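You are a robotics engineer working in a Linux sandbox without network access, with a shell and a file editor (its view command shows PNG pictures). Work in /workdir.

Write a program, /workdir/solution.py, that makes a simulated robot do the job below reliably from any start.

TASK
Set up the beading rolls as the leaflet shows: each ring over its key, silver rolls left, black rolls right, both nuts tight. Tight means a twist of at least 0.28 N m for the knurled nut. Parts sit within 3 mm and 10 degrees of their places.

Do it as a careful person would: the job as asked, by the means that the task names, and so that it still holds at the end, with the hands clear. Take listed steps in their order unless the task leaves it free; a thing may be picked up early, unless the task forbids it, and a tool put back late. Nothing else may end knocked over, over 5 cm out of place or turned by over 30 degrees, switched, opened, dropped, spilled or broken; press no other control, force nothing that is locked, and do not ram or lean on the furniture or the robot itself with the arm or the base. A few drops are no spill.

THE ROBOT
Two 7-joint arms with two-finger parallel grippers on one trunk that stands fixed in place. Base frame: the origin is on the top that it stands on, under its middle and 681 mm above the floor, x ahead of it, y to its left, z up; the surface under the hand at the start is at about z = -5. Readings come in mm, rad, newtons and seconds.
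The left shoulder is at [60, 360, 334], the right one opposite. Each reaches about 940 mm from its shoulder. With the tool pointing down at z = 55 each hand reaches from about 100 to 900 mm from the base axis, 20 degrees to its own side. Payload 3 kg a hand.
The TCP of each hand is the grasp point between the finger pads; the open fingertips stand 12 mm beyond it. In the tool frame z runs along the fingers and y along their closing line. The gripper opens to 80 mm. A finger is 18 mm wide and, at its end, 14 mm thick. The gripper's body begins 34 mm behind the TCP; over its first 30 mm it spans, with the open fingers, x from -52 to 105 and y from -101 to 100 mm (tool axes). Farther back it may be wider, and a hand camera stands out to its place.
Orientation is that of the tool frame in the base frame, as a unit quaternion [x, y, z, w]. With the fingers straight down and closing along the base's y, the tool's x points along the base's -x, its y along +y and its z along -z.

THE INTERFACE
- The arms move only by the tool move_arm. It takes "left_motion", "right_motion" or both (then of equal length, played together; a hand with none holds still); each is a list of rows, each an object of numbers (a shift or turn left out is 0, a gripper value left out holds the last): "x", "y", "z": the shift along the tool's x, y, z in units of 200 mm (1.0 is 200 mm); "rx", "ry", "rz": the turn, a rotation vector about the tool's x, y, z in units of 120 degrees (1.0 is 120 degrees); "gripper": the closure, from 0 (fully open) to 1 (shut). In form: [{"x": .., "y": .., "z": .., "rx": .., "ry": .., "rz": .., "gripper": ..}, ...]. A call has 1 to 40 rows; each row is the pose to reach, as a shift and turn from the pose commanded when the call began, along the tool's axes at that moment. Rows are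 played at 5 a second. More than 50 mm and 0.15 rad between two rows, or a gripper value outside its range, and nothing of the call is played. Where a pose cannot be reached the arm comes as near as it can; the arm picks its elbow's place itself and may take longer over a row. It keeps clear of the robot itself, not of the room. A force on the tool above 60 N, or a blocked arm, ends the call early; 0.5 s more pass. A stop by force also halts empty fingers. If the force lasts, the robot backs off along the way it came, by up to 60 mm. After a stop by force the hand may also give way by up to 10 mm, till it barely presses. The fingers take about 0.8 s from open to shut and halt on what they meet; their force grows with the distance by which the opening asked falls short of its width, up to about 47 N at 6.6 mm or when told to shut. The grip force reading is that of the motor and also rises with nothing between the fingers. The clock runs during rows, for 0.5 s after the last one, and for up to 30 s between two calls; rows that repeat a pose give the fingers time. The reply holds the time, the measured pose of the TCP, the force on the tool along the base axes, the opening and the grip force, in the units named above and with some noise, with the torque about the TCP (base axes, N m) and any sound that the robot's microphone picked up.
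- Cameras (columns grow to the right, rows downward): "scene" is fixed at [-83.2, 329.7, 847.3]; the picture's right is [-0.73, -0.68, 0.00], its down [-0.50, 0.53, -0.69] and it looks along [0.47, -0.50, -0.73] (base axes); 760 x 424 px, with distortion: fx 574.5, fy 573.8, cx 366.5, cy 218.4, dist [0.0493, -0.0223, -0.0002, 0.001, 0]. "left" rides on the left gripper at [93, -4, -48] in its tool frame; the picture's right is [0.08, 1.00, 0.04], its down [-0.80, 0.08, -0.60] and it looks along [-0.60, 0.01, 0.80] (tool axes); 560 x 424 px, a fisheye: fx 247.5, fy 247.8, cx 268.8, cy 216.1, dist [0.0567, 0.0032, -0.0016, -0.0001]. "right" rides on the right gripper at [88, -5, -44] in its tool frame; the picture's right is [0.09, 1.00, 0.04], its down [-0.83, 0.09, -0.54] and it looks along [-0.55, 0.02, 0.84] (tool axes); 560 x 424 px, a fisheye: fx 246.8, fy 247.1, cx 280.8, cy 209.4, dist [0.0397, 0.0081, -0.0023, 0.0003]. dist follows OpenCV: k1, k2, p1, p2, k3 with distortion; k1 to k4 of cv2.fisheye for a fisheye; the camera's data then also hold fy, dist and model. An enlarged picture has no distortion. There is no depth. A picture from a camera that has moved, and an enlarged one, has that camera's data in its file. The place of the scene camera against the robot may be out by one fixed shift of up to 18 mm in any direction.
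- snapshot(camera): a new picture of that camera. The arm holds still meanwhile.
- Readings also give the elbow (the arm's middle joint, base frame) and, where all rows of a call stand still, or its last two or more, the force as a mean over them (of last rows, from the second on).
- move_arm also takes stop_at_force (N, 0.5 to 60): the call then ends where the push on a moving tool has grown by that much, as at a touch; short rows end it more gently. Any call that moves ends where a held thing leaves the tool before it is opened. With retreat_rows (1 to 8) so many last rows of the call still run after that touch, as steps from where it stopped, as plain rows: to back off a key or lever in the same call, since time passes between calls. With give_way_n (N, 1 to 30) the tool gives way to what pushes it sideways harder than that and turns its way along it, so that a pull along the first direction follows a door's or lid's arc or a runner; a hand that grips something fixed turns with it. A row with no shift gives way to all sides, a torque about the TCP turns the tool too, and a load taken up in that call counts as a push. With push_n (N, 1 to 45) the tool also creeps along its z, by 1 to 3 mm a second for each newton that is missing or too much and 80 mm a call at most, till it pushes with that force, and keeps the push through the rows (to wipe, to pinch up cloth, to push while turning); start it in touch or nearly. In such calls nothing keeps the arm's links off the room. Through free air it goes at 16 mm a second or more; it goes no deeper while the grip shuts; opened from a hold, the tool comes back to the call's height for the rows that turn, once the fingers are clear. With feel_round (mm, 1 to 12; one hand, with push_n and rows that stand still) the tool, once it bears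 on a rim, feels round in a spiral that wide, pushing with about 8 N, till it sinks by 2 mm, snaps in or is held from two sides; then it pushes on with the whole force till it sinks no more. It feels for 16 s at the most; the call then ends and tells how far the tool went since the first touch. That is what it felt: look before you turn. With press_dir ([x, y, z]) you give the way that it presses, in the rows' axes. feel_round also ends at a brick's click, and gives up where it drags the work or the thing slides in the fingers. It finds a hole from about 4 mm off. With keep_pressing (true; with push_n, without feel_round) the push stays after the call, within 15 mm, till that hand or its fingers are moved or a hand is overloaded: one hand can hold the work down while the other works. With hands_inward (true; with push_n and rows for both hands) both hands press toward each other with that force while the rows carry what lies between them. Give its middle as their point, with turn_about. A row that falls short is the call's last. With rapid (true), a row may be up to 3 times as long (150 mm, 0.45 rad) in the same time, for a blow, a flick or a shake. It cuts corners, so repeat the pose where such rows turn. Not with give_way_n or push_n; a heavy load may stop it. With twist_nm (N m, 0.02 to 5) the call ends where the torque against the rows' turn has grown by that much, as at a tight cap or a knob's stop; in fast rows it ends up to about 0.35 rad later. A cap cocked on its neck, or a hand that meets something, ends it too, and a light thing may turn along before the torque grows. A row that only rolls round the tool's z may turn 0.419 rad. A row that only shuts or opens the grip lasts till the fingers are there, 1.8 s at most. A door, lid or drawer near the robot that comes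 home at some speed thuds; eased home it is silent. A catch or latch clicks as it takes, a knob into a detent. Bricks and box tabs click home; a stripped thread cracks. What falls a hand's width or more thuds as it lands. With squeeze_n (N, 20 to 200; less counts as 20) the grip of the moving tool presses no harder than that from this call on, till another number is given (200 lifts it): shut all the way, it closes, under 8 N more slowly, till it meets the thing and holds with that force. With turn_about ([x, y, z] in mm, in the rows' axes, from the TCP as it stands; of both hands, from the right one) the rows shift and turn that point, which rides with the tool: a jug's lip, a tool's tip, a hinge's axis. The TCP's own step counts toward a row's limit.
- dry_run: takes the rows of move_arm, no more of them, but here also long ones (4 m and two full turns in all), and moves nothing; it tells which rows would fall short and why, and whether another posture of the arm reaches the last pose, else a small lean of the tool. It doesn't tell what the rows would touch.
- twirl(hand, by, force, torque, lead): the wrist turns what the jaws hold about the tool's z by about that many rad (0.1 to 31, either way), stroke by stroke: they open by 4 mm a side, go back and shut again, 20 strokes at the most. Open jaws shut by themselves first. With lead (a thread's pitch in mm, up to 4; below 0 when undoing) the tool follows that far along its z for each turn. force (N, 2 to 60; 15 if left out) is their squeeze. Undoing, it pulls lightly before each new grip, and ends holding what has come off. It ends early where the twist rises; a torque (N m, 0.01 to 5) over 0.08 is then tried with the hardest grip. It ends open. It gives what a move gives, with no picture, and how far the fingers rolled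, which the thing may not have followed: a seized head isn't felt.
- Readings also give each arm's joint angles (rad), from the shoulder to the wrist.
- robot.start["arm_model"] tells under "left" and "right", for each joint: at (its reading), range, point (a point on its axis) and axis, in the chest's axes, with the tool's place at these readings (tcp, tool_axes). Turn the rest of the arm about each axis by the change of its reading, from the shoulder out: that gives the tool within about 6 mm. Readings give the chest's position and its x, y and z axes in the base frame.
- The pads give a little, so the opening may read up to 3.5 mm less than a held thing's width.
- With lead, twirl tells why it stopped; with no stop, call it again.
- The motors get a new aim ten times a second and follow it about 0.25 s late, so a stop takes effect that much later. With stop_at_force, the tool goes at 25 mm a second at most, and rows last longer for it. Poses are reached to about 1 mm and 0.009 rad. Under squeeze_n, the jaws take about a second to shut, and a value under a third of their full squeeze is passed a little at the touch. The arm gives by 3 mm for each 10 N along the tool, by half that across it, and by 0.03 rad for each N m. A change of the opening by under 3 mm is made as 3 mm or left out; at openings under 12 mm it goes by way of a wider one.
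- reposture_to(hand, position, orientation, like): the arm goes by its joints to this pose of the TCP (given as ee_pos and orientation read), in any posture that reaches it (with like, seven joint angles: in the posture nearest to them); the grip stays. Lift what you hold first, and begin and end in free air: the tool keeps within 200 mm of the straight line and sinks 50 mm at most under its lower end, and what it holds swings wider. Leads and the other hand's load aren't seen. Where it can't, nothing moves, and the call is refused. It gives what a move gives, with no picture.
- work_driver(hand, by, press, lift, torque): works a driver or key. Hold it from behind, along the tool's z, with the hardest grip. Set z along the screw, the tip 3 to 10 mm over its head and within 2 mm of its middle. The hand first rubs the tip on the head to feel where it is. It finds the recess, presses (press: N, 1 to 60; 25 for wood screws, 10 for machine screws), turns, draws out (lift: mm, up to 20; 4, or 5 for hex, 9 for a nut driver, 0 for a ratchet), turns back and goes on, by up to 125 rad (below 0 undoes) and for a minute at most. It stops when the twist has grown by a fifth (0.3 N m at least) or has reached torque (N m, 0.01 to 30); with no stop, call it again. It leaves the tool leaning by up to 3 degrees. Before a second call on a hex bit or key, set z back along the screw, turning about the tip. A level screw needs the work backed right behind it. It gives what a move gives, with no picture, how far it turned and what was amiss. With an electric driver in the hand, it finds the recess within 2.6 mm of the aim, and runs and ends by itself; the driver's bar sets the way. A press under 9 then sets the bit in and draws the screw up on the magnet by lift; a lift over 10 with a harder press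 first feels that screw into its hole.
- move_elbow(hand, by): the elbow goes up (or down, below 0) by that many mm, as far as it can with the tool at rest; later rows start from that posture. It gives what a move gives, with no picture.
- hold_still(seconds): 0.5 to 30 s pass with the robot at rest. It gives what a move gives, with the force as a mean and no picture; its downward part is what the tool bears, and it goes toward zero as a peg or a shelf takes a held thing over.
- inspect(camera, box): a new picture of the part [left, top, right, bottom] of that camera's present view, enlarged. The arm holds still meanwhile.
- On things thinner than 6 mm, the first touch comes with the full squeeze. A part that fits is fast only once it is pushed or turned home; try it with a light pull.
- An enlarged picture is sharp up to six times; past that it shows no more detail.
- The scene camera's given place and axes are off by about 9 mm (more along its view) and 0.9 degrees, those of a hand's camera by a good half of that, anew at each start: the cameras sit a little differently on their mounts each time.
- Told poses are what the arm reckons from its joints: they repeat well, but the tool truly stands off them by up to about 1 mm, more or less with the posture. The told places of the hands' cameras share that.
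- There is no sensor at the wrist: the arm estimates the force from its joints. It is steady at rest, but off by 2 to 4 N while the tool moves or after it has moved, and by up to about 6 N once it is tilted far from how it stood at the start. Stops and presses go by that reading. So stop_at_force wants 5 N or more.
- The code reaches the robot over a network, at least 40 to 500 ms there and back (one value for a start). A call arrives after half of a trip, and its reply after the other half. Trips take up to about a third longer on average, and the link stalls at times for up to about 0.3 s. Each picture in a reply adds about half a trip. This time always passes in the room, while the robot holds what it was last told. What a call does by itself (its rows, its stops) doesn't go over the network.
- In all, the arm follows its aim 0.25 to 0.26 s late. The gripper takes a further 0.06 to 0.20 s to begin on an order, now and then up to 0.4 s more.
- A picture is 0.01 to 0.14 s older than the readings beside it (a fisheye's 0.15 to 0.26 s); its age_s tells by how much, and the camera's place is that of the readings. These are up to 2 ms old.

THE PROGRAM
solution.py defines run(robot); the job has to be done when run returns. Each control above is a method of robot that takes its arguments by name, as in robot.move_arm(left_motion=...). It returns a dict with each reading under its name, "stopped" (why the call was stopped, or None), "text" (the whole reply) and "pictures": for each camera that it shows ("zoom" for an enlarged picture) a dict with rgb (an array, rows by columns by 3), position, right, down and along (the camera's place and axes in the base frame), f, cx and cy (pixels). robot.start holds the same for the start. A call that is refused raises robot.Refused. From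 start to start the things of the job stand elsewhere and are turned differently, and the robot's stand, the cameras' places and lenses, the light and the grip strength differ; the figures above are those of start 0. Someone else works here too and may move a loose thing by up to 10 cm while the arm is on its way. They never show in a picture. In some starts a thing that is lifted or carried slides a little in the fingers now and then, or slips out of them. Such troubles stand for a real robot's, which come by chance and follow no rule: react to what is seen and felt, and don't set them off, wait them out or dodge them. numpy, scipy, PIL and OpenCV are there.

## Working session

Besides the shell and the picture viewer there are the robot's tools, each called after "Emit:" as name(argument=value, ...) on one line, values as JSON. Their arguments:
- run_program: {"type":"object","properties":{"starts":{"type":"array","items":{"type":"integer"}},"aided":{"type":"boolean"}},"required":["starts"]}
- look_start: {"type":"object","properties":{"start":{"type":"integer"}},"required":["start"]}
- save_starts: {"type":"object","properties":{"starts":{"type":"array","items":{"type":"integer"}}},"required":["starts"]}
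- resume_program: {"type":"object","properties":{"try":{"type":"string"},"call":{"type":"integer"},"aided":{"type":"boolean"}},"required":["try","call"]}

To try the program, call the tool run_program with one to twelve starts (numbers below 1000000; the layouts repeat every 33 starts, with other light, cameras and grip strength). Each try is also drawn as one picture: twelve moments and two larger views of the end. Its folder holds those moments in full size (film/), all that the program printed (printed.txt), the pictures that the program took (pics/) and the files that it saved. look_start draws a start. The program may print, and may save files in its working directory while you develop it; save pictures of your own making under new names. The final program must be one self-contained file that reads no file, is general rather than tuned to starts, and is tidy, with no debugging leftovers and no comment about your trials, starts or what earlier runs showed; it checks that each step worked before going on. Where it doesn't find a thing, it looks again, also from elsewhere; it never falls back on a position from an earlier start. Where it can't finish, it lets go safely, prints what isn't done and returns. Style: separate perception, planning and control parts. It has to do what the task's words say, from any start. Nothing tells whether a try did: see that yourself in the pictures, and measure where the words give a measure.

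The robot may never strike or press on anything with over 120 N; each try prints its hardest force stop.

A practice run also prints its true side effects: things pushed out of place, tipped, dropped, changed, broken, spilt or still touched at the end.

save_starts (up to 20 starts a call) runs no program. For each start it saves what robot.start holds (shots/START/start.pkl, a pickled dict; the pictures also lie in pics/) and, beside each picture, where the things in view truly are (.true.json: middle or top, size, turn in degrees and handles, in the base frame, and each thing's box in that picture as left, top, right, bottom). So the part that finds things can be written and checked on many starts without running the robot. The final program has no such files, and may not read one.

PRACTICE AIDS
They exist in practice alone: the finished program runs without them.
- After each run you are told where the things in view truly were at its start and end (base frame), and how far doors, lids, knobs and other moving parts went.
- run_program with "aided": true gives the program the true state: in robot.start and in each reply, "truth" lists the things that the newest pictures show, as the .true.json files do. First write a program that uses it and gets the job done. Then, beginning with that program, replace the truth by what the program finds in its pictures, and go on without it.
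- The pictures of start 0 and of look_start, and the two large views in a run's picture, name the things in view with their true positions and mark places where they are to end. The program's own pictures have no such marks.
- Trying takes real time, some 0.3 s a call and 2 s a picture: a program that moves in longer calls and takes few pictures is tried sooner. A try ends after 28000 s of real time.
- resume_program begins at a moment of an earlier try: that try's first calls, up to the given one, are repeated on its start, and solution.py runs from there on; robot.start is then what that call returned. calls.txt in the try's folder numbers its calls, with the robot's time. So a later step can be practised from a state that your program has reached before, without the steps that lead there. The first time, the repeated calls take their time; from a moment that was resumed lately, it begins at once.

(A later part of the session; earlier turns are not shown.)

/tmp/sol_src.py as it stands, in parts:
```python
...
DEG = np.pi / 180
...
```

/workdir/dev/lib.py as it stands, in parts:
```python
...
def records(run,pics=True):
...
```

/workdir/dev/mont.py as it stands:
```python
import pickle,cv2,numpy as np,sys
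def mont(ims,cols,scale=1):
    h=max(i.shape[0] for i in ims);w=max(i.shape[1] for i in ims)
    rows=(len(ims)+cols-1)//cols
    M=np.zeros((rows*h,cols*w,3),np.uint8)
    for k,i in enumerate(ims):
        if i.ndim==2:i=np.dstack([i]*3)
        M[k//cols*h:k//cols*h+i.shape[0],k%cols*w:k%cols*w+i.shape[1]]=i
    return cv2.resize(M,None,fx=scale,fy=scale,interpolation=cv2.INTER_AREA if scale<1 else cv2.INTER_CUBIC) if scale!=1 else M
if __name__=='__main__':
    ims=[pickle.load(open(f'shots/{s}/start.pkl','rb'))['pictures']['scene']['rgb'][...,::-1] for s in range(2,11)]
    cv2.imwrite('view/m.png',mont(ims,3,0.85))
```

```bash
cd /workdir && cat src/64_fitter.py src/70_job.py src/95_dev.py; cat dev/lib.py dev/ed.py dev/res.sh dev/build.py dev/v.py
```

```text
# ======================================================================================
# The job: handling the parts
# ======================================================================================

@dataclass
class Hold:
    """A part in a hand; the grip is the tool's pose in the part's frame."""
    hand: str
    kind: Kind
    grip: Pose
    for_seat: bool


class Fitter:
    """Picks parts up, sets them down and puts them in their seats, and checks each of these."""

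    def __init__(self, mover, grips, fixture):
        self.mover, self.rig, self.grips, self.room, self.fixture = mover, mover.rig, grips, grips.room, fixture
        self.hold = None
        self.last_seen = fixture.pose.p

    def close_up(self, hand, kind, pose, margin=16):
        view = self.rig.look(hand, pose.p - kind.height / 3 * UP, max(kind.radius, kind.half_length) + margin)
        return CloseUp(view, pose.p)

    def note_hold(self, hold):
        self.hold = hold
        self.mover.loads = {hand: np.zeros((0, 4)) for hand in HANDS}
        if hold:
            self.mover.loads[hold.hand] = part_balls(hold.kind, hold.grip.inverse())

    def measure(self, hand, part):
        """Corrects the kind and the pose of a loose part from close by; forgets the part if it is not there."""
        close, bench_z = self.close_up(hand, part.kind, part.pose), self.room.bench_z
        kinds = [kind.sized(self.fixture) for kind in KINDS if kind.family == part.kind.family]
        fits = [close.standing(kind, Pose((*part.pose.p[:2], bench_z + kind.height), part.pose.R), 7) for kind in kinds]
        found = max(fits, key=lambda fit: fit.quality)
        kind = min(kinds, key=lambda k: abs(bench_z + k.height - found.pose.p[2]))
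        log('measure', kind.name, found.pose.p - part.pose.p, 'dz', found.pose.p[2] - bench_z - kind.height, 'dyaw', wrap(found.pose.yaw - part.pose.yaw) / DEG, 'q', found.quality) #dev
        if found.quality < CLEAR_FIT or abs(bench_z + kind.height - found.pose.p[2]) > 3:
            self.room.loose.remove(part)
            raise Trouble("it is not where it was seen")
        part.kind, part.pose, part.measured = kind, found.pose, True

    def grasp(self, hand, kind, tool):
        """Goes down to a tool pose and shuts the fingers; goes back up if they do not hold the part."""
        hover = self.rig.aim[hand]
        if self.rig.move(hand, tool.raised(min(40, hover.p[2] - tool.p[2])), tool, step=5, stop_at_force=12):
            self.rig.move(hand, self.rig.aim[hand].raised(30), hover)
            return False
        width = self.rig.set_opening(hand, 0)
        log('grasp', width - 2 * kind.radius) #dev
        if -5 < width - 2 * kind.radius < 2:
            return True
        self.rig.set_opening(hand, max(approach_opening(kind), width + 4))
        self.rig.move(hand, tool.raised(30), hover)
        return False

    def pick(self, part, plans, for_seat):
        """Lifts a part. It is left standing if it turns out to be another kind, or not to stand as thought."""
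        self.last_seen, kind, thought = part.pose.p, part.kind, part.pose
        plan = self.mover.approach(plans)
        self.rig.set_opening(plan.hand, approach_opening(kind))
        self.measure(plan.hand, part)
        if part.kind != kind or thought.gap(part.pose)[1] > 12 * DEG:
            raise Trouble("it does not stand as it seemed")
        grip = thought.inverse() @ plan.tool
        self.room.loose.remove(part)
        if not self.grasp(plan.hand, kind, part.pose @ grip):
            raise Trouble("the fingers did not get it")
        self.note_hold(Hold(plan.hand, kind, grip, for_seat))
        self.rig.move(plan.hand, (part.pose @ grip).raised(HOVER), step=15)

    def let_go(self, rise):
        hand = self.hold.hand
        self.rig.set_opening(hand, release_opening(self.hold.kind))
        self.note_hold(None)
        self.rig.move(hand, self.rig.aim[hand].raised(rise), step=15)

    def check_grip(self, close):
        """Measures how the part sits in the fingers."""
        hold = self.hold
        part = close.held(hold.kind, hold.grip)
        d = hold.grip @ close.view.tool.inverse() @ part.pose; log('held', close.view.tool.local(part.pose.p) - hold.grip.inverse().p, hold.grip.R.T @ to_rotvec(d.R) / DEG, 'q', part.quality) #dev
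        if self.rig.opening(hold.hand) < 2 * hold.kind.radius - 8:
            raise Slipped("the part is no longer in the fingers")
        if part.quality > CLEAR_FIT and unit(part.pose.local(close.view.pose.p))[2] > 0.2:
            hold.grip = part.pose.inverse() @ close.view.tool

    def set_down(self, seat):
        """Stands the held part on the bench, where a hand can take it on to its seat."""
        hold = self.hold
        plan = self.mover.approach(self.grips.staging(hold.hand, hold.kind, hold.grip, seat))
        pose, hover = plan.tool @ hold.grip.inverse(), self.rig.aim[hold.hand]
        self.check_grip(self.close_up(hold.hand, hold.kind, hover @ hold.grip.inverse()))
        tool = pose @ hold.grip
        self.rig.move(hold.hand, tool.raised(40), tool.raised(-0.3), step=5, stop_at_force=12)
        if self.rig.pose(hold.hand).p[2] > tool.p[2] + 4:
            self.rig.move(hold.hand, hover)
            self.room.fixed.append(Part(hold.kind, pose).solid)
            raise Trouble("something stands where it was to be set down")
        self.let_go(HOVER)
        self.room.loose.append(Part(hold.kind, pose, measured=True, set_down=True))

    def line_up(self, seat):
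        """Carries the held part over its seat. Returns the seat as it shows from there, turned as the part will be."""
        hold = self.hold
        plans = shortlist(self.grips.fittings(hold.hand, seat, [hold.grip]))
        hold.for_seat = bool(plans)
        plan = self.mover.approach(plans)
        seat = replace(seat, pose=Pose(seat.pose.p, plan.tool.R @ hold.grip.R.T))
        close = self.close_up(hold.hand, hold.kind, seat.above_tips(15), 28)
        self.check_grip(close)
        radius = self.fixture.scale * (Fixture.PIN_TIP_RADIUS if seat.kind.name == GUIDE.name else Fixture.TIP_RADIUS)
        tips = [seat.above_tips(0).apply((end * seat.kind.half_span, 0, -seat.kind.height)) for end in (1, -1)]
        shift = close.tip_shift(min(tips, key=lambda tip: np.linalg.norm(tip - close.view.pose.p)), radius)
        return seat if shift is None else replace(seat, pose=seat.pose.shifted(shift))

    def slide_on(self, seat):
        """Leads a ring or a bar down over its shafts or pins, and lets go of it."""
        rig, hand, grip = self.rig, self.hold.hand, self.hold.grip
        rig.move(hand, seat.above_tips(20) @ grip, seat.above_tips(4) @ grip, step=10)
        for pose, force in ((seat.above_tips(-6), 10), (seat.release(grip), 20)):
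            rig.move(hand, pose @ grip, step=4, stop_at_force=force)
            log('slide', rig.pose(hand).p - (pose @ grip).p, rig.force(hand)) #dev
            if rig.pose(hand).p[2] > (pose @ grip).p[2] + 2.5:
                rig.move(hand, seat.above_tips(30) @ grip, step=10)
                raise Trouble("it does not slide on")
        self.let_go(seat.above_tips(30).p[2] - seat.release(grip).p[2])

    def screw_on(self, seat):
        rig, hand, grip = self.rig, self.hold.hand, self.hold.grip
        rig.move(hand, seat.above_tips(20) @ grip, seat.above_tips(3) @ grip, step=10)
        rig.move(hand, seat.above_tips(-8) @ grip, step=1, stop_at_force=6)
        log('nut on tip', rig.pose(hand).p - (seat.pose @ grip).p, rig.force(hand), rig.joints(hand)) #dev
        self.note_hold(None)
        for _ in range(4):
            reply = rig.call("twirl", hand=hand, by=20, lead=2.0, torque=0.36)
            log('twirl', rig.pose(hand).p - (seat.pose @ grip).p, rig.force(hand), rig.torque(hand), rig.joints(hand), rig.opening(hand)) #dev
            if reply["stopped"]:
                break
        rig.aim[hand] = rig.pose(hand)
        rig.move(hand, rig.aim[hand].raised(50), step=15)

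    def is_seated(self, hand, seat):
        part = self.close_up(hand, seat.kind, seat.pose).seated(seat.kind, seat.pose)
        log('SEATED', seat.name, part.pose.p - seat.pose.p, wrap(part.pose.yaw - seat.pose.yaw) / DEG, 'q', part.quality) #dev
        return True

    def fit(self, seat):
        hand = self.hold.hand
        (self.screw_on if seat.kind.name == NUT.name else self.slide_on)(self.line_up(seat))
        return self.is_seated(hand, seat)


# ======================================================================================
# The job: the leaflet's steps
# ======================================================================================

class Job:
    ATTEMPTS = 12

    def __init__(self, robot):
        self.rig = Rig(robot)
        self.room = Room([arm.shoulder for arm in self.rig.arms.values()])
        planner = Planner(self.rig.arms, self.room, self.rig.joints)
        self.mover = Mover(self.rig, planner)
        self.grips = GripPlanner(planner)
        self.scout = Scout(self.mover, self.room)
        self.fitter = None
        self.open_seats = []

    def prepare(self):
        views = self.scout.survey()
        self.fitter = Fitter(self.mover, self.grips, self.scout.fixture)
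        self.open_seats = leaflet_seats(self.scout.fixture)
        self.scout.take_stock(views, self.wanted)
        after_survey(self, views) #dev

    def take_part(self, seat):
        """Gets a part for a seat into a hand, with a grip that fits it unless it is much easier to move it first."""
        if self.scout.lacks(seat.kind, self.wanted):
            self.scout.search(self.wanted, self.fitter.last_seen)
        parts = self.scout.likeliest(seat.kind)
        options = [(plans[0].cost, part, plans, True) for part in parts if (plans := self.grips.direct(part, seat))]
        if min((option[0] for option in options), default=np.inf) > EASY + 1:
            extra = EASY + self.grips.least_fitting_cost(seat)
            options += [(plans[0].cost + extra + 100 * part.set_down, part, plans, False)
                        for part in parts if (plans := self.grips.fetch(part))]
        if not options:
            raise Hopeless("no hand can take it")
        self.fitter.pick(*min(options, key=lambda option: option[0])[1:])

    @property
    def wanted(self):
        return [seat.kind for seat in self.open_seats]

    def fill(self, seat):
        reason = ""
        for _ in range(self.ATTEMPTS):
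            try:
                if not self.fitter.hold:
                    self.take_part(seat)
                if not self.fitter.hold.for_seat:
                    self.fitter.set_down(seat)
                elif self.fitter.fit(seat):
                    return
            except Slipped as trouble:
                log('TROUBLE', repr(trouble)) #dev
                reason = str(trouble)
                self.fitter.last_seen = self.rig.pose(self.fitter.hold.hand).p
                self.fitter.note_hold(None)
            except Trouble as trouble:
                log('TROUBLE', repr(trouble)) #dev
                reason = str(trouble)
        raise Hopeless(reason)

    def assemble(self):
        while self.open_seats:
            seat = self.open_seats[0]
            checkpoint(self) #dev
            self.fill(seat)
            self.room.mounted.append(Part(seat.kind, seat.pose))
            self.open_seats.pop(0)

    def withdraw(self):
        for hand in HANDS:
            self.mover.rise(hand)


def run(robot):
    job = Job(robot)
    try:
        job.prepare()
        job.assemble()
        print("The roll set is assembled.")
    except (Hopeless, Trouble) as trouble:
        print("Not done:", ", ".join(seat.name for seat in job.open_seats), "-", trouble)
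    job.withdraw()
import gzip as _gz, pickle as _pk, time as _time, traceback as _tb
np.set_printoptions(precision=2, suppress=True, linewidth=200)
_LOG = None
_REC = None
def log(*a):
    global _LOG
    if _REC is None:
        if globals().get('VERBOSE'): print(*a)
        return
    if _LOG is None: _LOG = open('log.txt', 'w')
    print(f'[{_REC.n} t{_REC.t:.0f}]', *[round(float(x), 2) if isinstance(x, (float, np.floating)) else x for x in a], file=_LOG, flush=True)
class Recorder:
    def __init__(s, robot):
        global _REC
        s._r = robot; s.start = robot.start; s.Refused = robot.Refused; s.n = 0; s.t = 0; s.truth = robot.start.get('truth')
        s.f = open('rec.pkl', 'wb'); s.dump('start', {}, robot.start); _REC = s
    def dump(s, name, kw, r):
        r = dict(r); r['pictures'] = {c: {k: (v if k != 'rgb' else cv2.imencode('.png', v)[1]) for k, v in p.items()} for c, p in r.get('pictures', {}).items()}
        _pk.dump((s.n, name, kw, r), s.f); s.f.flush()
    def __getattr__(s, name):
        def f(**kw):
            s.n += 1
            try: r = getattr(s._r, name)(**kw)
            except s.Refused as e:
                log('REFUSED', name, e); s.dump(name, kw, {'refused': str(e)}); raise
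            s.t = r.get('t', s.t); s.truth = r.get('truth', s.truth); s.dump(name, kw, r)
            extra = {k: v for k, v in r.items() if not k.startswith(('left_', 'right_', 'chest', 'head', 'left joints', 'right joints')) and k not in ('t', 'text', 'pictures', 'truth', 'stops so far') and not k.startswith(('stopped ', 'hardest press')) and v}
            if extra.get('stopped'): extra['stopped'] = extra['stopped'].split('; the commanded')[0]
            if extra and name != 'inspect': log('   ', name, extra)
            return r
        return f
def after_survey(job, views):
    F = job.scout.fixture; log('survey done', len(views), F.pose.p, F.scale, F.stretch, 'cpu', _time.process_time())
    _pk.dump((F.pose.p, F.pose.R, F.scale, F.stretch, {h: (c.correction.p, c.correction.R) for h, c in job.rig.cameras.items()}), open('cal.pkl', 'wb'))
def checkpoint(job):
    log('=== SEAT', job.open_seats[0].name, 'cpu', _time.process_time())
    if _REC is None: return
    F = job.scout.fixture; r = job.room; P = lambda L: [(p.kind.name, p.pose.p, p.pose.R, p.measured) for p in L]
    _pk.dump(dict(F=(F.pose.p, F.pose.R, F.scale, F.stretch), cams={h: (c.correction.p, c.correction.R, c.told_mount.p, c.told_mount.R, vars(c.lens)) for h, c in job.rig.cameras.items()}, arms={h: vars(a) for h, a in job.rig.arms.items()},
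        pal=vars(job.scout.palette), unseen=np.packbits(r.unseen), sights={k: ((a * 250).astype(np.uint8), b) for k, (a, b) in r.sights.items()}, exc=r.excused_below, walls=r.walls, loose=P(r.loose), mounted=P(r.mounted), left=len(job.open_seats)), _gz.open(f'state{_REC.n}.gz', 'wb', 4))
def restore(job, S):
    F = job.scout.fixture = Fixture(Pose(*S['F'][:2]), *S['F'][2:]); r = job.room; K = {k.name: k.sized(F) for k in KINDS}; P = lambda L: [Part(K[n], Pose(p, R), 1, m) for n, p, R, m in L]
    for h, c in job.rig.cameras.items(): c.correction = Pose(*S['cams'][h][:2]); c.told_mount = Pose(*S['cams'][h][2:4]); c.doubt = 1.5
    job.scout.palette = Palette.__new__(Palette); vars(job.scout.palette).update(S['pal']); r.add_fixture(F)
    r.unseen = np.unpackbits(S['unseen'])[:r.unseen.size].reshape(r.unseen.shape) > 0; r.sights = {k: (a.astype(np.float32) / 250, b) for k, (a, b) in S['sights'].items()}; r.excused_below = S['exc']; r.walls = S['walls']; r.loose = P(S['loose']); r.mounted = P(S['mounted']); r.update()
    job.fitter = Fitter(job.mover, job.grips, F); job.open_seats = leaflet_seats(F)[-S['left']:]
if 'run' in globals():
    _run = run
    def run(robot):
        t = _time.time(); _run(Recorder(robot)); log('real', _time.time() - t, 'cpu', _time.process_time())
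import sys,glob,pickle,json,os
sys.path.insert(0,'/workdir/dev')
from build import source
from mont import mont
open('/tmp/sol_src.py','w').write(source())
exec(compile(source(),'/tmp/sol_src.py','exec'))
def records(run,pics=True):
    if not os.path.isdir(str(run)): run=sorted(glob.glob(f'/workdir/runs/{run}*'))[-1]
    f=open(run+'/rec.pkl','rb')
    while True:
        try: n,name,kw,r=pickle.load(f)
        except Exception: return
        if pics is True or n==0 or (pics and n in pics):
            for p in r.get('pictures',{}).values(): p['rgb']=cv2.imdecode(p['rgb'],1)
        yield n,name,kw,r
class _R: pass
def load(run,pics=True):
    """rig and views {call number: View}"""
    views={}
    for n,name,kw,r in records(run,pics):
        if name=='start': R=_R();R.start=r;rig=Rig(R)
        elif name=='inspect' and 'refused' not in r and kw['camera']!='scene' and (pics is True or n in pics):
            v=View(r['pictures']['zoom'],rig.cameras[kw['camera']],rig.opening(kw['camera']));v.hand=kw['camera'];v.n=n;v.truth=r.get('truth');v.q={h:rig.joints(h) for h in HANDS};views[n]=v
        else: rig.readings.update(r)
    return rig,views
def truth(s):
    T={}
    for ss in (s%33,s%33+33):
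      for f in glob.glob(f'/workdir/shots/{ss}/pics/000_*.true.json'):
        for t in json.load(open(f))['things']: T[(t['name'],tuple(t['centre']))]=t
    return list(T.values())
def save(ims,cols=3,scale=1,name='m'):
    cv2.imwrite(f'/workdir/view/{name}.png',mont([np.ascontiguousarray(i[...,::-1]) if i.ndim==3 else i for i in ims],cols,scale))
def tag(im,t):
    im=im.copy();cv2.putText(im,str(t),(3,18),0,.7,(255,255,0),2);return im
def dots(im,px,c=(255,0,0),r=1):
    for u in np.reshape(px,(-1,2)):
        if np.abs(u).max()<3000: cv2.circle(im,(int(round(u[0]*16)),int(round(u[1]*16))),int(r*16),c,-1,cv2.LINE_AA,4)
    return im
def calibrated(run):
    rig,V=load(run);V=list(V.values());pal=Palette(V[:9])
    if not os.path.exists(run+'/cal.pkl'):
        F=find_plate(V[:9],pal);F=calibrate(F,[v for v in V[:-2] if seen_in(v,F.pose.p)],pal)
        pickle.dump((F.pose.p,F.pose.R,F.scale,F.stretch,{h:(c.correction.p,c.correction.R) for h,c in rig.cameras.items()}),open(run+'/cal.pkl','wb'))
    p,R,s,k,C=pickle.load(open(run+'/cal.pkl','rb'))
    for h in C: rig.cameras[h].correction=Pose(*C[h]);rig.cameras[h].doubt=1.5
    for v in V: v.open=None
    return rig,V,pal,Fixture(Pose(p,R),s,k)
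def roommap(room,T=(),z=3):
    H=room.heights[::-1,::-1];im=cv2.applyColorMap(np.clip(H*255/320,0,255).astype(np.uint8),cv2.COLORMAP_TURBO)[...,::-1].copy();im[H<0]=235
    im=cv2.resize(im,None,fx=z,fy=z,interpolation=0)
    px=lambda P:((np.array(H.shape)-.5-(np.array(P)[...,:2]-room.LOW[:2])/room.CELL)*z)[...,::-1]
    for t in T:
        c=np.array([(1,1),(1,-1),(-1,-1),(-1,1)])*np.array(t['size'][:2])/2@rot_z(t['yaw']*DEG)[:2,:2].T+t['centre'][:2]
        cv2.polylines(im,[px(c).round().astype(np.int32)],True,(0,0,0),1)
    for n,o in room.walls: d=np.cross(n,UP);cv2.line(im,*[tuple(px(n*o+k*d).astype(int).tolist()) for k in(-1500,1500)],(255,0,255),1)
    return im
def rundir(run): return run if os.path.isdir(str(run)) else sorted(glob.glob(f'/workdir/runs/{run}'+('' if 'start' in run else '*')))[-1]
def world(run):
    """rig, views, scout, grip planner as they were after the survey (parts from the log)"""
    import re
    run=rundir(run);rig,V=load(run);L=open(run+'/log.txt').read();n=int(re.search(r'\[(\d+) t\d+\] survey done',L)[1]);S=[v for k,v in V.items() if k<=n];pal=Palette(S[:8])
    p,R,s,k,C=pickle.load(open(run+'/cal.pkl','rb'))
    for h in C: rig.cameras[h].correction=Pose(*C[h]);rig.cameras[h].doubt=1.5
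    F=Fixture(Pose(p,R),s,k);room=Room([a.shoulder for a in rig.arms.values()]);pl=Planner(rig.arms,room,rig.joints);sc=Scout(Mover(rig,pl),room);sc.fixture=F;sc.palette=pal;room.add_fixture(F)
    K={k.name:k.sized(F) for k in KINDS};sc.K=K;sc.S=S
    for m in re.finditer(r'\[%d t\d+\] stock ([a-z ]+) \[(.*?)\] (\S+) .*True'%n,L): room.loose.append(Part(K[m[1]],Pose([float(x) for x in m[2].split()],rot_z(float(m[3])*DEG))))
    sc.map_room(S,F.pose.yaw)
    return rig,V,sc,GripPlanner(pl)
def calls(run,a,b):
    for n,name,kw,r in records(rundir(run),False):
        if a<=n<=b:
            h=kw.get('hand') or kw.get('camera') or ('left' if 'left_motion' in kw else 'right')
            print(n,name[:7],h,np.array(kw['like']) if 'like' in kw else '',np.round(kw['position']) if 'like' in kw else '','->',np.array(r.get(h+'_joint angles',[])),np.round(r.get(h+'_ee_pos',[])),r.get('refused') or (r.get('stopped') or '')[:90])
def job_at(run,n=None):
    """a Job restored from the last checkpoint at or before call n, with the readings of call n"""
    import gzip,re
    run=rundir(run);N=sorted(int(re.search(r'state(\d+)',f)[1]) for f in glob.glob(run+'/state*.gz'));n=n or N[-1]
    for k,name,kw,r in records(run,False):
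        if k==0: R=_R();R.start=r;job=Job(R)
        elif k<=n and name not in('inspect','dry_run'): job.rig.readings.update(r)
    restore(job,pickle.load(gzip.open(run+f'/state{max(x for x in N if x<=n)}.gz')))
    for h in HANDS: job.rig.aim[h]=job.rig.pose(h);job.mover.planner.resting[h]=job.mover.planner.body_balls(h,PARKED)
    return job
def sub(f,*pairs):
    import glob
    f=glob.glob('/workdir/src/'+f+'*')[0];s=open(f).read()
    for a,b in pairs:
        if isinstance(a,tuple): i=s.index(a[0]);j=s.index(a[1],i) if a[1] else len(s);s=s[:i]+b+s[j:]
        else: assert a in s,(f,a);s=s.replace(a,b)
    open(f,'w').write(s)
#!/bin/bash
# res.sh RUN CALL [extra.py]: builds a solution.py that goes on from a checkpoint
cat > /tmp/res.py <<X
def _prep(self):
    restore(self,_pk.load(_gz.open('/workdir/runs/$1/state$2.gz')))
Job.prepare=_prep
_run2=run
def run(robot):
    first=_pk.load(open('/workdir/runs/$1/rec.pkl','rb'))[3]
    for p in first['pictures'].values(): p['rgb']=cv2.imdecode(p['rgb'],1)
    now=robot.hold_still(seconds=.5)
    for k,v in list(first.items()):
        if k not in robot.start or k=='pictures': robot.start[k]=v
    robot.start.update({k:v for k,v in now.items() if k!='pictures'})
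    _run2(robot)
X
[ -n "$3" ] && cat $3 >> /tmp/res.py
cd /workdir; python3 dev/build.py /tmp/res.py
import glob,sys
def source(final=False,extra=None):
    out=''
    for f in sorted(glob.glob('/workdir/src/*.py')):
        if final and f.endswith('_dev.py'): continue
        for l in open(f):
            if final and l.rstrip().endswith('#dev'): continue
            out+=l
    if extra: out+='\n'+open(extra).read()
    return out.rstrip()+'\n'
if __name__=='__main__':
    a=sys.argv[1] if len(sys.argv)>1 else None
    s=source(a=='final',a if a and a!='final' else None);compile(s,'solution.py','exec')
    open('/workdir/solution.py','w').write(s);print('built',s.count('\n'),'lines')
exec(open('/workdir/dev/lib.py').read())
# v.py run [calls|all|a-b] [cols] [scale]
run=sys.argv[1];sel=sys.argv[2] if len(sys.argv)>2 else 'all'
ns=True if sel=='all' else [n for p in sel.split(',') for n in (range(int(p.split('-')[0]),int(p.split('-')[1])+1) if '-' in p else [int(p)])]
rig,V=load(run,ns);print(list(V))
save([tag(v.rgb,n) for n,v in V.items()],int(sys.argv[3]) if len(sys.argv)>3 else 3,float(sys.argv[4]) if len(sys.argv)>4 else .8)
```

```bash
cd /workdir && ls runs; cut -c1-220 runs/015_start2/log.txt | tail -60; ls runs/013_start2/*.gz runs/013_start1/*.gz runs/015_start2/*.gz; grep SEAT runs/013_start2/log.txt | cut -c1-150
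```

```text
002_start1
004_start2
005_start2
006_start2
007_start2
008_start2
009_start1
009_start2
009_start28
009_start8
010_start2
011_start2
012_start1
012_start2
012_start28
012_start8
013_start1
013_start2
014_start2
015_start2
[89 t850] BLOCKED <run_path>.Blocked: the right arm found no way
[89 t850] approach right [ 300.   -400.     13.08] cost 5.39 [-0.92  0.24  0.93  2.71  2.54 -0.34 -0.99]
[89 t850] BLOCKED <run_path>.Blocked: the right arm found no way
[89 t850] approach right [ 300.   -400.     13.08] cost 5.51 [ 0.55  0.23 -0.89  2.71 -2.57 -0.34  0.36]
[89 t850] BLOCKED <run_path>.Blocked: the right arm found no way
[89 t850] approach right [ 300.   -400.     13.08] cost 5.52 [ 0.57  0.23 -0.91  2.71 -2.56 -0.34  1.04]
[89 t850] BLOCKED <run_path>.Blocked: the right arm found no way
[89 t850] TROUBLE Blocked('no arm gets there')
[89 t850] approach right [ 300.   -400.     13.08] cost 5.53 [ 0.58  0.24 -0.92  2.71 -2.55 -0.34 -2.82]
[89 t850] BLOCKED <run_path>.Blocked: the right arm found no way
[89 t850] approach right [ 300.   -400.     13.08] cost 5.96 [-0.92  0.24  0.93  2.71  2.54 -0.34 -3.44]
[89 t850] BLOCKED <run_path>.Blocked: the right arm found no way
[89 t850] approach right [ 300.   -400.     13.08] cost 6.64 [-1.3   0.48  1.39  2.83  1.98 -0.52  0.31]
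[89 t850] BLOCKED <run_path>.Blocked: the right arm found no way
[89 t850] approach right [ 300.   -400.     13.08] cost 6.72 [-1.31  0.48  1.4   2.83  1.97 -0.52 -0.21]
[89 t850] BLOCKED <run_path>.Blocked: the right arm found no way
[89 t850] TROUBLE Blocked('no arm gets there')
[89 t850] approach right [ 300.   -400.     13.08] cost 6.7 [-1.3   0.48  1.39  2.83  1.98 -0.52 -2.66]
[89 t850] BLOCKED <run_path>.Blocked: the right arm found no way
[89 t850] approach right [ 300.   -400.     13.08] cost 6.74 [-1.31  0.49  1.4   2.83  1.97 -0.52 -0.73]
[89 t850] BLOCKED <run_path>.Blocked: the right arm found no way
[89 t850] approach right [ 300.   -400.     13.08] cost 6.78 [-1.31  0.49  1.4   2.83  1.97 -0.53 -1.25]
[89 t850] BLOCKED <run_path>.Blocked: the right arm found no way
[89 t850] approach right [ 300.   -400.     13.08] cost 6.81 [-1.31  0.49  1.4   2.83  1.96 -0.53  1.19]
[89 t850] BLOCKED <run_path>.Blocked: the right arm found no way
[89 t850] TROUBLE Blocked('no arm gets there')
[89 t850] approach right [ 300.   -400.     13.08] cost 6.93 [-1.31  0.49  1.4   2.83  1.96 -0.53 -1.77]
[89 t850] BLOCKED <run_path>.Blocked: the right arm found no way
[89 t850] approach right [ 300.   -400.     13.08] cost 6.95 [-1.31  0.48  1.4   2.83  1.97 -0.52 -3.18]
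[89 t850] BLOCKED <run_path>.Blocked: the right arm found no way
[89 t850] approach right [ 300.   -400.     13.08] cost 7.46 [ 1.83 -0.49 -1.74  2.83  1.96 -0.53  0.67]
[89 t850] BLOCKED <run_path>.Blocked: the right arm found no way
[89 t850] approach right [ 300.   -400.     13.08] cost 7.5 [ 1.83 -0.49 -1.74  2.83  1.97 -0.53 -1.25]
[89 t850] BLOCKED <run_path>.Blocked: the right arm found no way
[89 t850] TROUBLE Blocked('no arm gets there')
[89 t850] approach right [ 300.   -400.     13.08] cost 7.5 [ 1.83 -0.49 -1.74  2.83  1.97 -0.52 -0.73]
[89 t850] BLOCKED <run_path>.Blocked: the right arm found no way
[89 t850] approach right [ 300.   -400.     13.08] cost 7.54 [ 1.84 -0.48 -1.75  2.83  1.98 -0.52 -2.66]
[89 t850] BLOCKED <run_path>.Blocked: the right arm found no way
[89 t850] approach right [ 300.   -400.     13.08] cost 7.55 [ 1.83 -0.5  -1.74  2.83  1.96 -0.53  0.15]
[89 t850] BLOCKED <run_path>.Blocked: the right arm found no way
[89 t850] approach right [ 300.   -400.     13.08] cost 7.6 [ 1.83 -0.49 -1.74  2.83  1.96 -0.53 -1.77]
[89 t850] BLOCKED <run_path>.Blocked: the right arm found no way
[89 t850] TROUBLE Blocked('no arm gets there')
[89 t850] approach right [ 300.   -400.     13.08] cost 7.75 [ 1.84 -0.48 -1.75  2.83  1.97 -0.52 -3.18]
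[89 t850] BLOCKED <run_path>.Blocked: the right arm found no way
[89 t850] approach right [ 300.   -400.     16.06] cost 7.8 [-0.21  0.09  0.04  2.73  0.    1.01  0.01]
[91 t881] way right 2 [[300, -400, 86], [300, -400, 86], [300, -400, 86], [300, -400, 86]] off 0.01 [-0.04  0.09 -0.12  2.74  0.02  1.01 -0.01]
[94 t883] measure knurled nut [ 0.16 -0.2   0.27] dz 0.27 dyaw 0.0 q 0.6
[96 t888] grasp -1.01
[97 t890] approach right [ 298.15 -157.9   161.34] cost 0.08 [ 0.48 -0.07  0.2   2.48  0.04  1.42  0.02]
[99 t894] way right 15 [[300, -400, 86], [300, -400, 181], [298, -158, 207], [298, -158, 206]] off 0.01 [ 0.41 -0.07  0.28  2.48  0.04  1.42  0.01]
[101 t895] held [0.08 0.15 0.38] [-0.29  0.12  0.01] q 0.65
[101 t895] tip [2.6 2.9 0. ] 0.14
[103 t898]     move_arm {'stopped': 'stopped in row 9 (right hand): the force on the tool changed by as much as was asked'}
[103 t898] nut on tip [-0.59  0.13 12.11] [ 2.5 -5.   2.4] [0.41 0.   0.28 2.51 0.03 1.33 0.03]
[104 t956]     twirl {'stopped': 'the grip shut on nothing', 'fingers rolled': 1.571, 'strokes': 2}
[104 t956] twirl [11.01  9.63 13.31] [ 3.6 -2.9  1.7] [-0.06  0.43 -0.41] [ 0.38  0.06  0.31  2.43  0.01  1.37 -1.56] 19.6
[105 t957]     move_arm {'stopped': 'stopped in row 3 (right hand): the held thing left the tool'}
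[105 t957] TROUBLE Slipped('the part slipped out of the fingers')
runs/013_start1/state143.gz
runs/013_start1/state91.gz
runs/013_start2/state103.gz
runs/013_start2/state150.gz
runs/013_start2/state167.gz
runs/013_start2/state185.gz
runs/013_start2/state202.gz
runs/013_start2/state242.gz
runs/013_start2/state262.gz
runs/013_start2/state281.gz
runs/013_start2/state300.gz
runs/013_start2/state83.gz
runs/015_start2/state0.gz
runs/015_start2/state27.gz
runs/015_start2/state46.gz
runs/015_start2/state66.gz
[83 t118] === SEAT left long spacer cpu 22.92
[103 t177] SEATED left long spacer [ 0.99 -0.69  0.66] -2.39 q 0.62
[103 t177] === SEAT right long spacer cpu 24.15
[150 t268] SEATED right long spacer [0.18 0.17 0.89] 1.0 q 0.55
[150 t268] === SEAT left triple ridged roll cpu 29.41
[167 t294] SEATED left triple ridged roll [ 0.47 -0.45  0.37] -3.38 q 0.51
[167 t294] === SEAT right triple grooved roll cpu 30.35
[185 t327] SEATED right triple grooved roll [-0.09 -0.6   0.28] 4.7 q 0.6
[185 t327] === SEAT left short spacer cpu 31.22
[202 t352] SEATED left short spacer [ 0.38 -1.25  0.42] -0.61 q 0.66
[202 t352] === SEAT right short spacer cpu 32.42
[242 t429] SEATED right short spacer [ 0.34 -1.16  0.38] -0.95 q 0.66
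[242 t429] === SEAT left twin ridged roll cpu 37.8
[262 t468] SEATED left twin ridged roll [-0.65 -0.02  0.53] 0.12 q 0.58
[262 t468] === SEAT right twin grooved roll cpu 38.83
[281 t506] SEATED right twin grooved roll [ 0.09 -0.31  0.26] -0.57 q 0.46
[281 t506] === SEAT left brass bush cpu 39.96
[300 t542] SEATED left brass bush [-0.54  0.56  0.24] 0.32 q 0.71
[300 t542] === SEAT right brass bush cpu 41.01
```

```bash
cd /workdir && grep -n -v BLOCKED runs/015_start2/log.txt | grep -v "approach right \[ 300" | cut -c1-200 | sed -n 18,60p; cat > /tmp/a.py <<'X'
exec(open('/workdir/dev/lib.py').read())
for n,name,kw,r in records('015_start2',False):
    if name=='twirl': print(n,kw,r['text'][:900].split('left_ee')[0], '...', r['text'][-400:],'\n')
X
python3 /tmp/a.py; python3 dev/v.py 015_start2 56-105 4 0.7
```

```text
18:[23 t575] slide [-0.16  0.28  0.57] [ 1.5 -2.1  2.6]
19:[27 t579] SEATED right brass bush [-0.07  0.41  0.78] -0.51 q 0.73
20:[27 t579] === SEAT steady bridge cpu 2.65
21:[27 t579] approach right [ 414.18 -462.2    13.08] cost 2.32 [-0.21  0.08 -0.07  2.82  0.02  0.25 -0.92]
22:[29 t583] way right 12 [[298, -158, 206], [354, -304, 177], [409, -449, 139], [414, -462, 83]] off 0.06 [-0.68  0.09  0.37  2.81 -0.12  0.25 -0.82]
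23:[32 t585] measure steady bridge [-0.44  0.2  -0.62] dz -0.62 dyaw 0.03 q 0.94
24:[34 t590] grasp 0.09
25:[35 t592] approach right [ 297.19 -125.5   142.97] cost 1.33 [ 0.55 -0.46  0.27  2.9   0.18  0.7  -0.95]
26:[37 t596] way right 17 [[414, -462, 82], [389, -390, 156], [312, -168, 210], [297, -126, 203]] off 0.0 [ 0.13 -0.57  0.75  2.88  0.55  0.78 -1.22]
27:[39 t597] held [0.19 0.04 0.27] [-0.03 -0.05 -0.04] q 0.8
28:[39 t597] tip [-1.33 -1.15  0.  ] 0.15
29:[41 t600] slide [-0.22  0.01 -0.17] [-0.7 -1.7 -2. ]
30:[42 t601] slide [-0.02  0.01  0.56] [ 1.2 -1.8 -2.8]
31:[46 t605] SEATED steady bridge [-0.08 -0.35 -0.31] -0.12 q 0.51
32:[46 t605] === SEAT left knurled nut cpu 3.37
33:[46 t605] approach right [ 421.94 -326.23   13.08] cost 2.18 [ 0.06  0.07  0.03  2.83 -0.01  0.24 -0.95]
34:[48 t610] way right 10 [[297, -125, 203], [347, -206, 205], [422, -326, 123], [422, -326, 83]] off 0.01 [-0.53  0.08  0.58  2.83 -0.17  0.25 -0.83]
35:[51 t612] measure knurled nut [-0.4   0.07  0.09] dz 0.09 dyaw 0.0 q 0.77
36:[53 t617] grasp -1.01
37:[54 t619] approach right [296.23 -93.11 158.36] cost 0.76 [ 0.69 -0.37  0.17  2.83  0.1   0.68 -2.13]
38:[56 t624] way right 21 [[422, -326, 83], [417, -317, 89], [354, -201, 285], [296, -93, 203]] off 0.03 [ 0.25 -0.44  0.66  2.81  0.4   0.72 -2.36]
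39:[58 t625] held [0.21 0.03 0.41] [ 0.17 -0.    0.  ] q 0.78
40:[58 t625] tip [-0.37  0.3   0.  ] 0.98
41:[60 t628]     move_arm {'stopped': 'stopped in row 7 (right hand): the force on the tool changed by as much as was asked'}
42:[60 t628] nut on tip [-0.16 -0.06 11.92] [ 1.3 -0.5 -0.4] [ 0.23 -0.33  0.7   2.84  0.38  0.59 -2.33]
43:[61 t694]     twirl {'fingers rolled': 20.001, 'strokes': 7}
44:[61 t694] twirl [-0.06  0.34  6.82] [ 1.  -2.4  0.8] [ 0.17  0.34 -0.13] [ 0.1  -0.35  0.84  2.83  0.49  0.6   1.9 ] 49.2
45:[62 t756]     twirl {'fingers rolled': 15.882, 'strokes': 6}
46:[62 t756] twirl [-0.16 -0.26  0.72] [ 0.7 -0.5  1.6] [-0.08  0.26  0.04] [ 0.06 -0.34  0.89  2.85  0.51  0.56  2.07] 48.1
47:[63 t813]     twirl {'stopped': 'the twist at the wrist rose to the torque asked for', 'fingers rolled': 6.772, 'strokes': 6}
48:[63 t813] twirl [ 0.04 -0.16 -1.08] [ 1.5 -1.8  0.2] [ 0.02  0.28 -0.14] [ 0.77 -0.23  0.09  2.86  0.03  0.5  -2.07] 48.1
49:[66 t815] SEATED left knurled nut [-0.28  0.07 -0.07] 0.0 q 0.9
50:[66 t815] === SEAT right knurled nut cpu 6.23
51:[66 t815] approach right [ 244.9  -440.02   15.96] cost 2.08 [-0.16  0.06 -0.28  2.82  0.08  1.04  0.01]
52:[67 t815]     dry_run {'right hand would fall short': "row 26 (row 26: the arm would meet the robot's body; short by 13.0 mm and 4.398 rad; another posture of the arm reaches the last pose)"}
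53:[68 t815]     dry_run {'right hand would fall short': "row 25 (row 25: the arm would meet the robot's body; short by 4.0 mm and 4.241 rad; another posture of the arm reaches the last pose)"}
54:[69 t815]     dry_run {'right hand would fall short': "row 29 (row 29: the arm would meet the robot's body; short by 15.0 mm and 4.363 rad; another posture of the arm reaches the last pose)"}
55:[70 t815]     dry_run {'right hand would fall short': "row 29 (row 29: the arm would meet the robot's body; short by 7.0 mm and 4.014 rad; another posture of the arm reaches the last pose)"}
56:[71 t815]     dry_run {'right hand would fall short': "row 26 (row 26: the arm would meet the robot's body; short by 17.0 mm and 4.206 rad; another posture of the arm reaches the last pose)"}
57:[73 t823] way right 8 [[296, -93, 208], [297, -94, 241], [325, -122, 360], [359, -155, 440]] off 0.01 [ 0.7  -0.64 -0.08  2.39 -0.05  1.38 -2.25]
58:[74 t827] hop right 1 0.02 [-0.18 -0.63 -0.2   2.37  0.04  2.12  0.23]
59:[76 t830] way right 12 [[250, -433, 440], [247, -438, 219], [245, -440, 162], [245, -440, 86]] off 0.01 [-0.18  0.06 -0.26  2.81  0.08  1.04  0.01]
60:[79 t832] measure knurled nut [-0.62 -0.12  0.03] dz 0.03 dyaw 0.0 q 0.72
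61 {'hand': 'right', 'by': 20, 'lead': 2.0, 'torque': 0.36} t: 694.0
 ... .8]
right_mean force: [1.04, -2.44, 0.78]
right_wrist_torque: [0.17, 0.34, -0.13]
right_gripper_width: 49.2
right_finger_force: 0.1
right_joint angles: [0.098, -0.347, 0.845, 2.834, 0.49, 0.599, 1.895]
right_elbow: [-2.1, -303.9, 650.0]
chest position: [0.0, 0.2, 334.0]
chest axes: [[1.0, 0.0, 0.0], [0.0, 1.0, 0.0], [0.0, 0.0, 1.0]]
head pan, tilt: [-0.415, 1.119]
fingers rolled: 20.001
strokes: 7 

62 {'hand': 'right', 'by': 20, 'lead': 2.0, 'torque': 0.36} t: 756.5
 ... .6]
right_mean force: [0.65, -0.51, 1.58]
right_wrist_torque: [-0.08, 0.26, 0.04]
right_gripper_width: 48.1
right_finger_force: 0.0
right_joint angles: [0.063, -0.34, 0.894, 2.845, 0.513, 0.564, 2.072]
right_elbow: [-1.0, -299.1, 649.0]
chest position: [0.0, 0.2, 334.0]
chest axes: [[1.0, 0.0, 0.0], [0.0, 1.0, 0.0], [0.0, 0.0, 1.0]]
head pan, tilt: [-0.415, 1.119]
fingers rolled: 15.882
strokes: 6 

63 {'hand': 'right', 'by': 20, 'lead': 2.0, 'torque': 0.36} t: 812.9
 ... [0.02, 0.28, -0.14]
right_gripper_width: 48.1
right_finger_force: 0.1
right_joint angles: [0.771, -0.229, 0.087, 2.862, 0.031, 0.503, -2.073]
right_elbow: [61.0, -349.1, 659.9]
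chest position: [0.0, 0.2, 334.0]
chest axes: [[1.0, 0.0, 0.0], [0.0, 1.0, 0.0], [0.0, 0.0, 1.0]]
head pan, tilt: [-0.415, 1.119]
fingers rolled: 6.772
strokes: 6
stopped: the twist at the wrist rose to the torque asked for 

104 {'hand': 'right', 'by': 20, 'lead': 2.0, 'torque': 0.36} t: 956.0
 ... 1.58]
right_wrist_torque: [-0.06, 0.43, -0.41]
right_gripper_width: 19.6
right_finger_force: 17.8
right_joint angles: [0.377, 0.063, 0.314, 2.433, 0.005, 1.374, -1.56]
right_elbow: [142.2, -300.0, 644.0]
chest position: [0.0, 0.2, 334.0]
chest axes: [[1.0, 0.0, 0.0], [0.0, 1.0, 0.0], [0.0, 0.0, 1.0]]
head pan, tilt: [-0.415, 1.119]
fingers rolled: 1.571
strokes: 2
stopped: the grip shut on nothing 

[58, 66, 79, 86, 94, 101]
```

View /workdir/view/m.png

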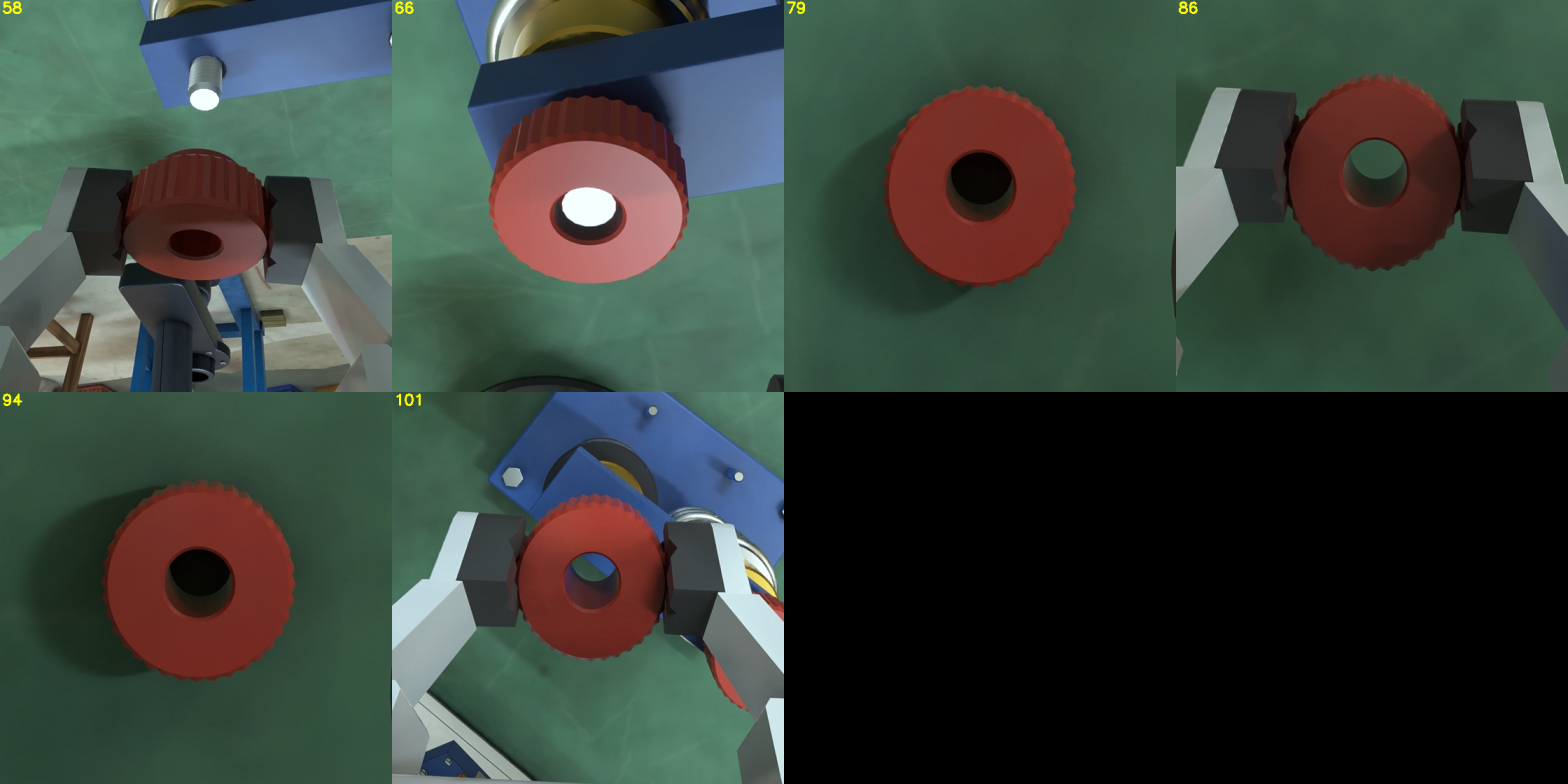

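```bash
cd /workdir && wc -l runs/015_start2/calls.txt; sed -n '299,304p;365,370p' runs/015_start2/calls.txt | cut -c1-150; cat > /tmp/a.py <<'X'
exec(open('/workdir/dev/lib.py').read())
for run in ('013_start1','013_start2','015_start2','012_start1','012_start8','012_start28'):
  for n,name,kw,r in records(run,False):
    if name=='move_arm':
        rows=kw.get('left_motion') or kw.get('right_motion');v=np.array([[x.get(k,0) for k in('rx','ry','rz')] for x in rows])*120*DEG
        d=np.linalg.norm(np.diff(v,axis=0),axis=1)
        if len(d) and d.max()>.151: print(run,n,np.linalg.norm(v,axis=1).max(),d.max(),r.get('refused'),r.get('stopped'))
X
python3 /tmp/a.py | cut -c1-200
```

```text
406 runs/015_start2/calls.txt
299 541.9 s hold_still
300 542.0 s inspect
301 543.1 s hold_still
302 544.3 s dry_run
303 544.4 s dry_run
304 544.6 s dry_run
365 814.3 s move_arm
366 815.4 s hold_still
367 815.4 s inspect
368 819.9 s dry_run
369 820.0 s dry_run
370 820.1 s dry_run
013_start1 195 3.1084313407639352 6.215119854256169 None None
013_start1 216 3.121064761476202 6.145981210917596 None None
013_start1 221 3.0996825384636537 6.18985667596839 None None
013_start1 311 3.109463801308558 6.198994474532601 None None
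013_start1 373 3.089710281021526 6.168972405096231 None None
013_start1 413 3.134023681728401 6.237717168435756 None None
013_start2 93 3.1316096607843202 6.1844890382734885 None None
013_start2 175 3.1226769600153164 6.18390523662851 None None
```

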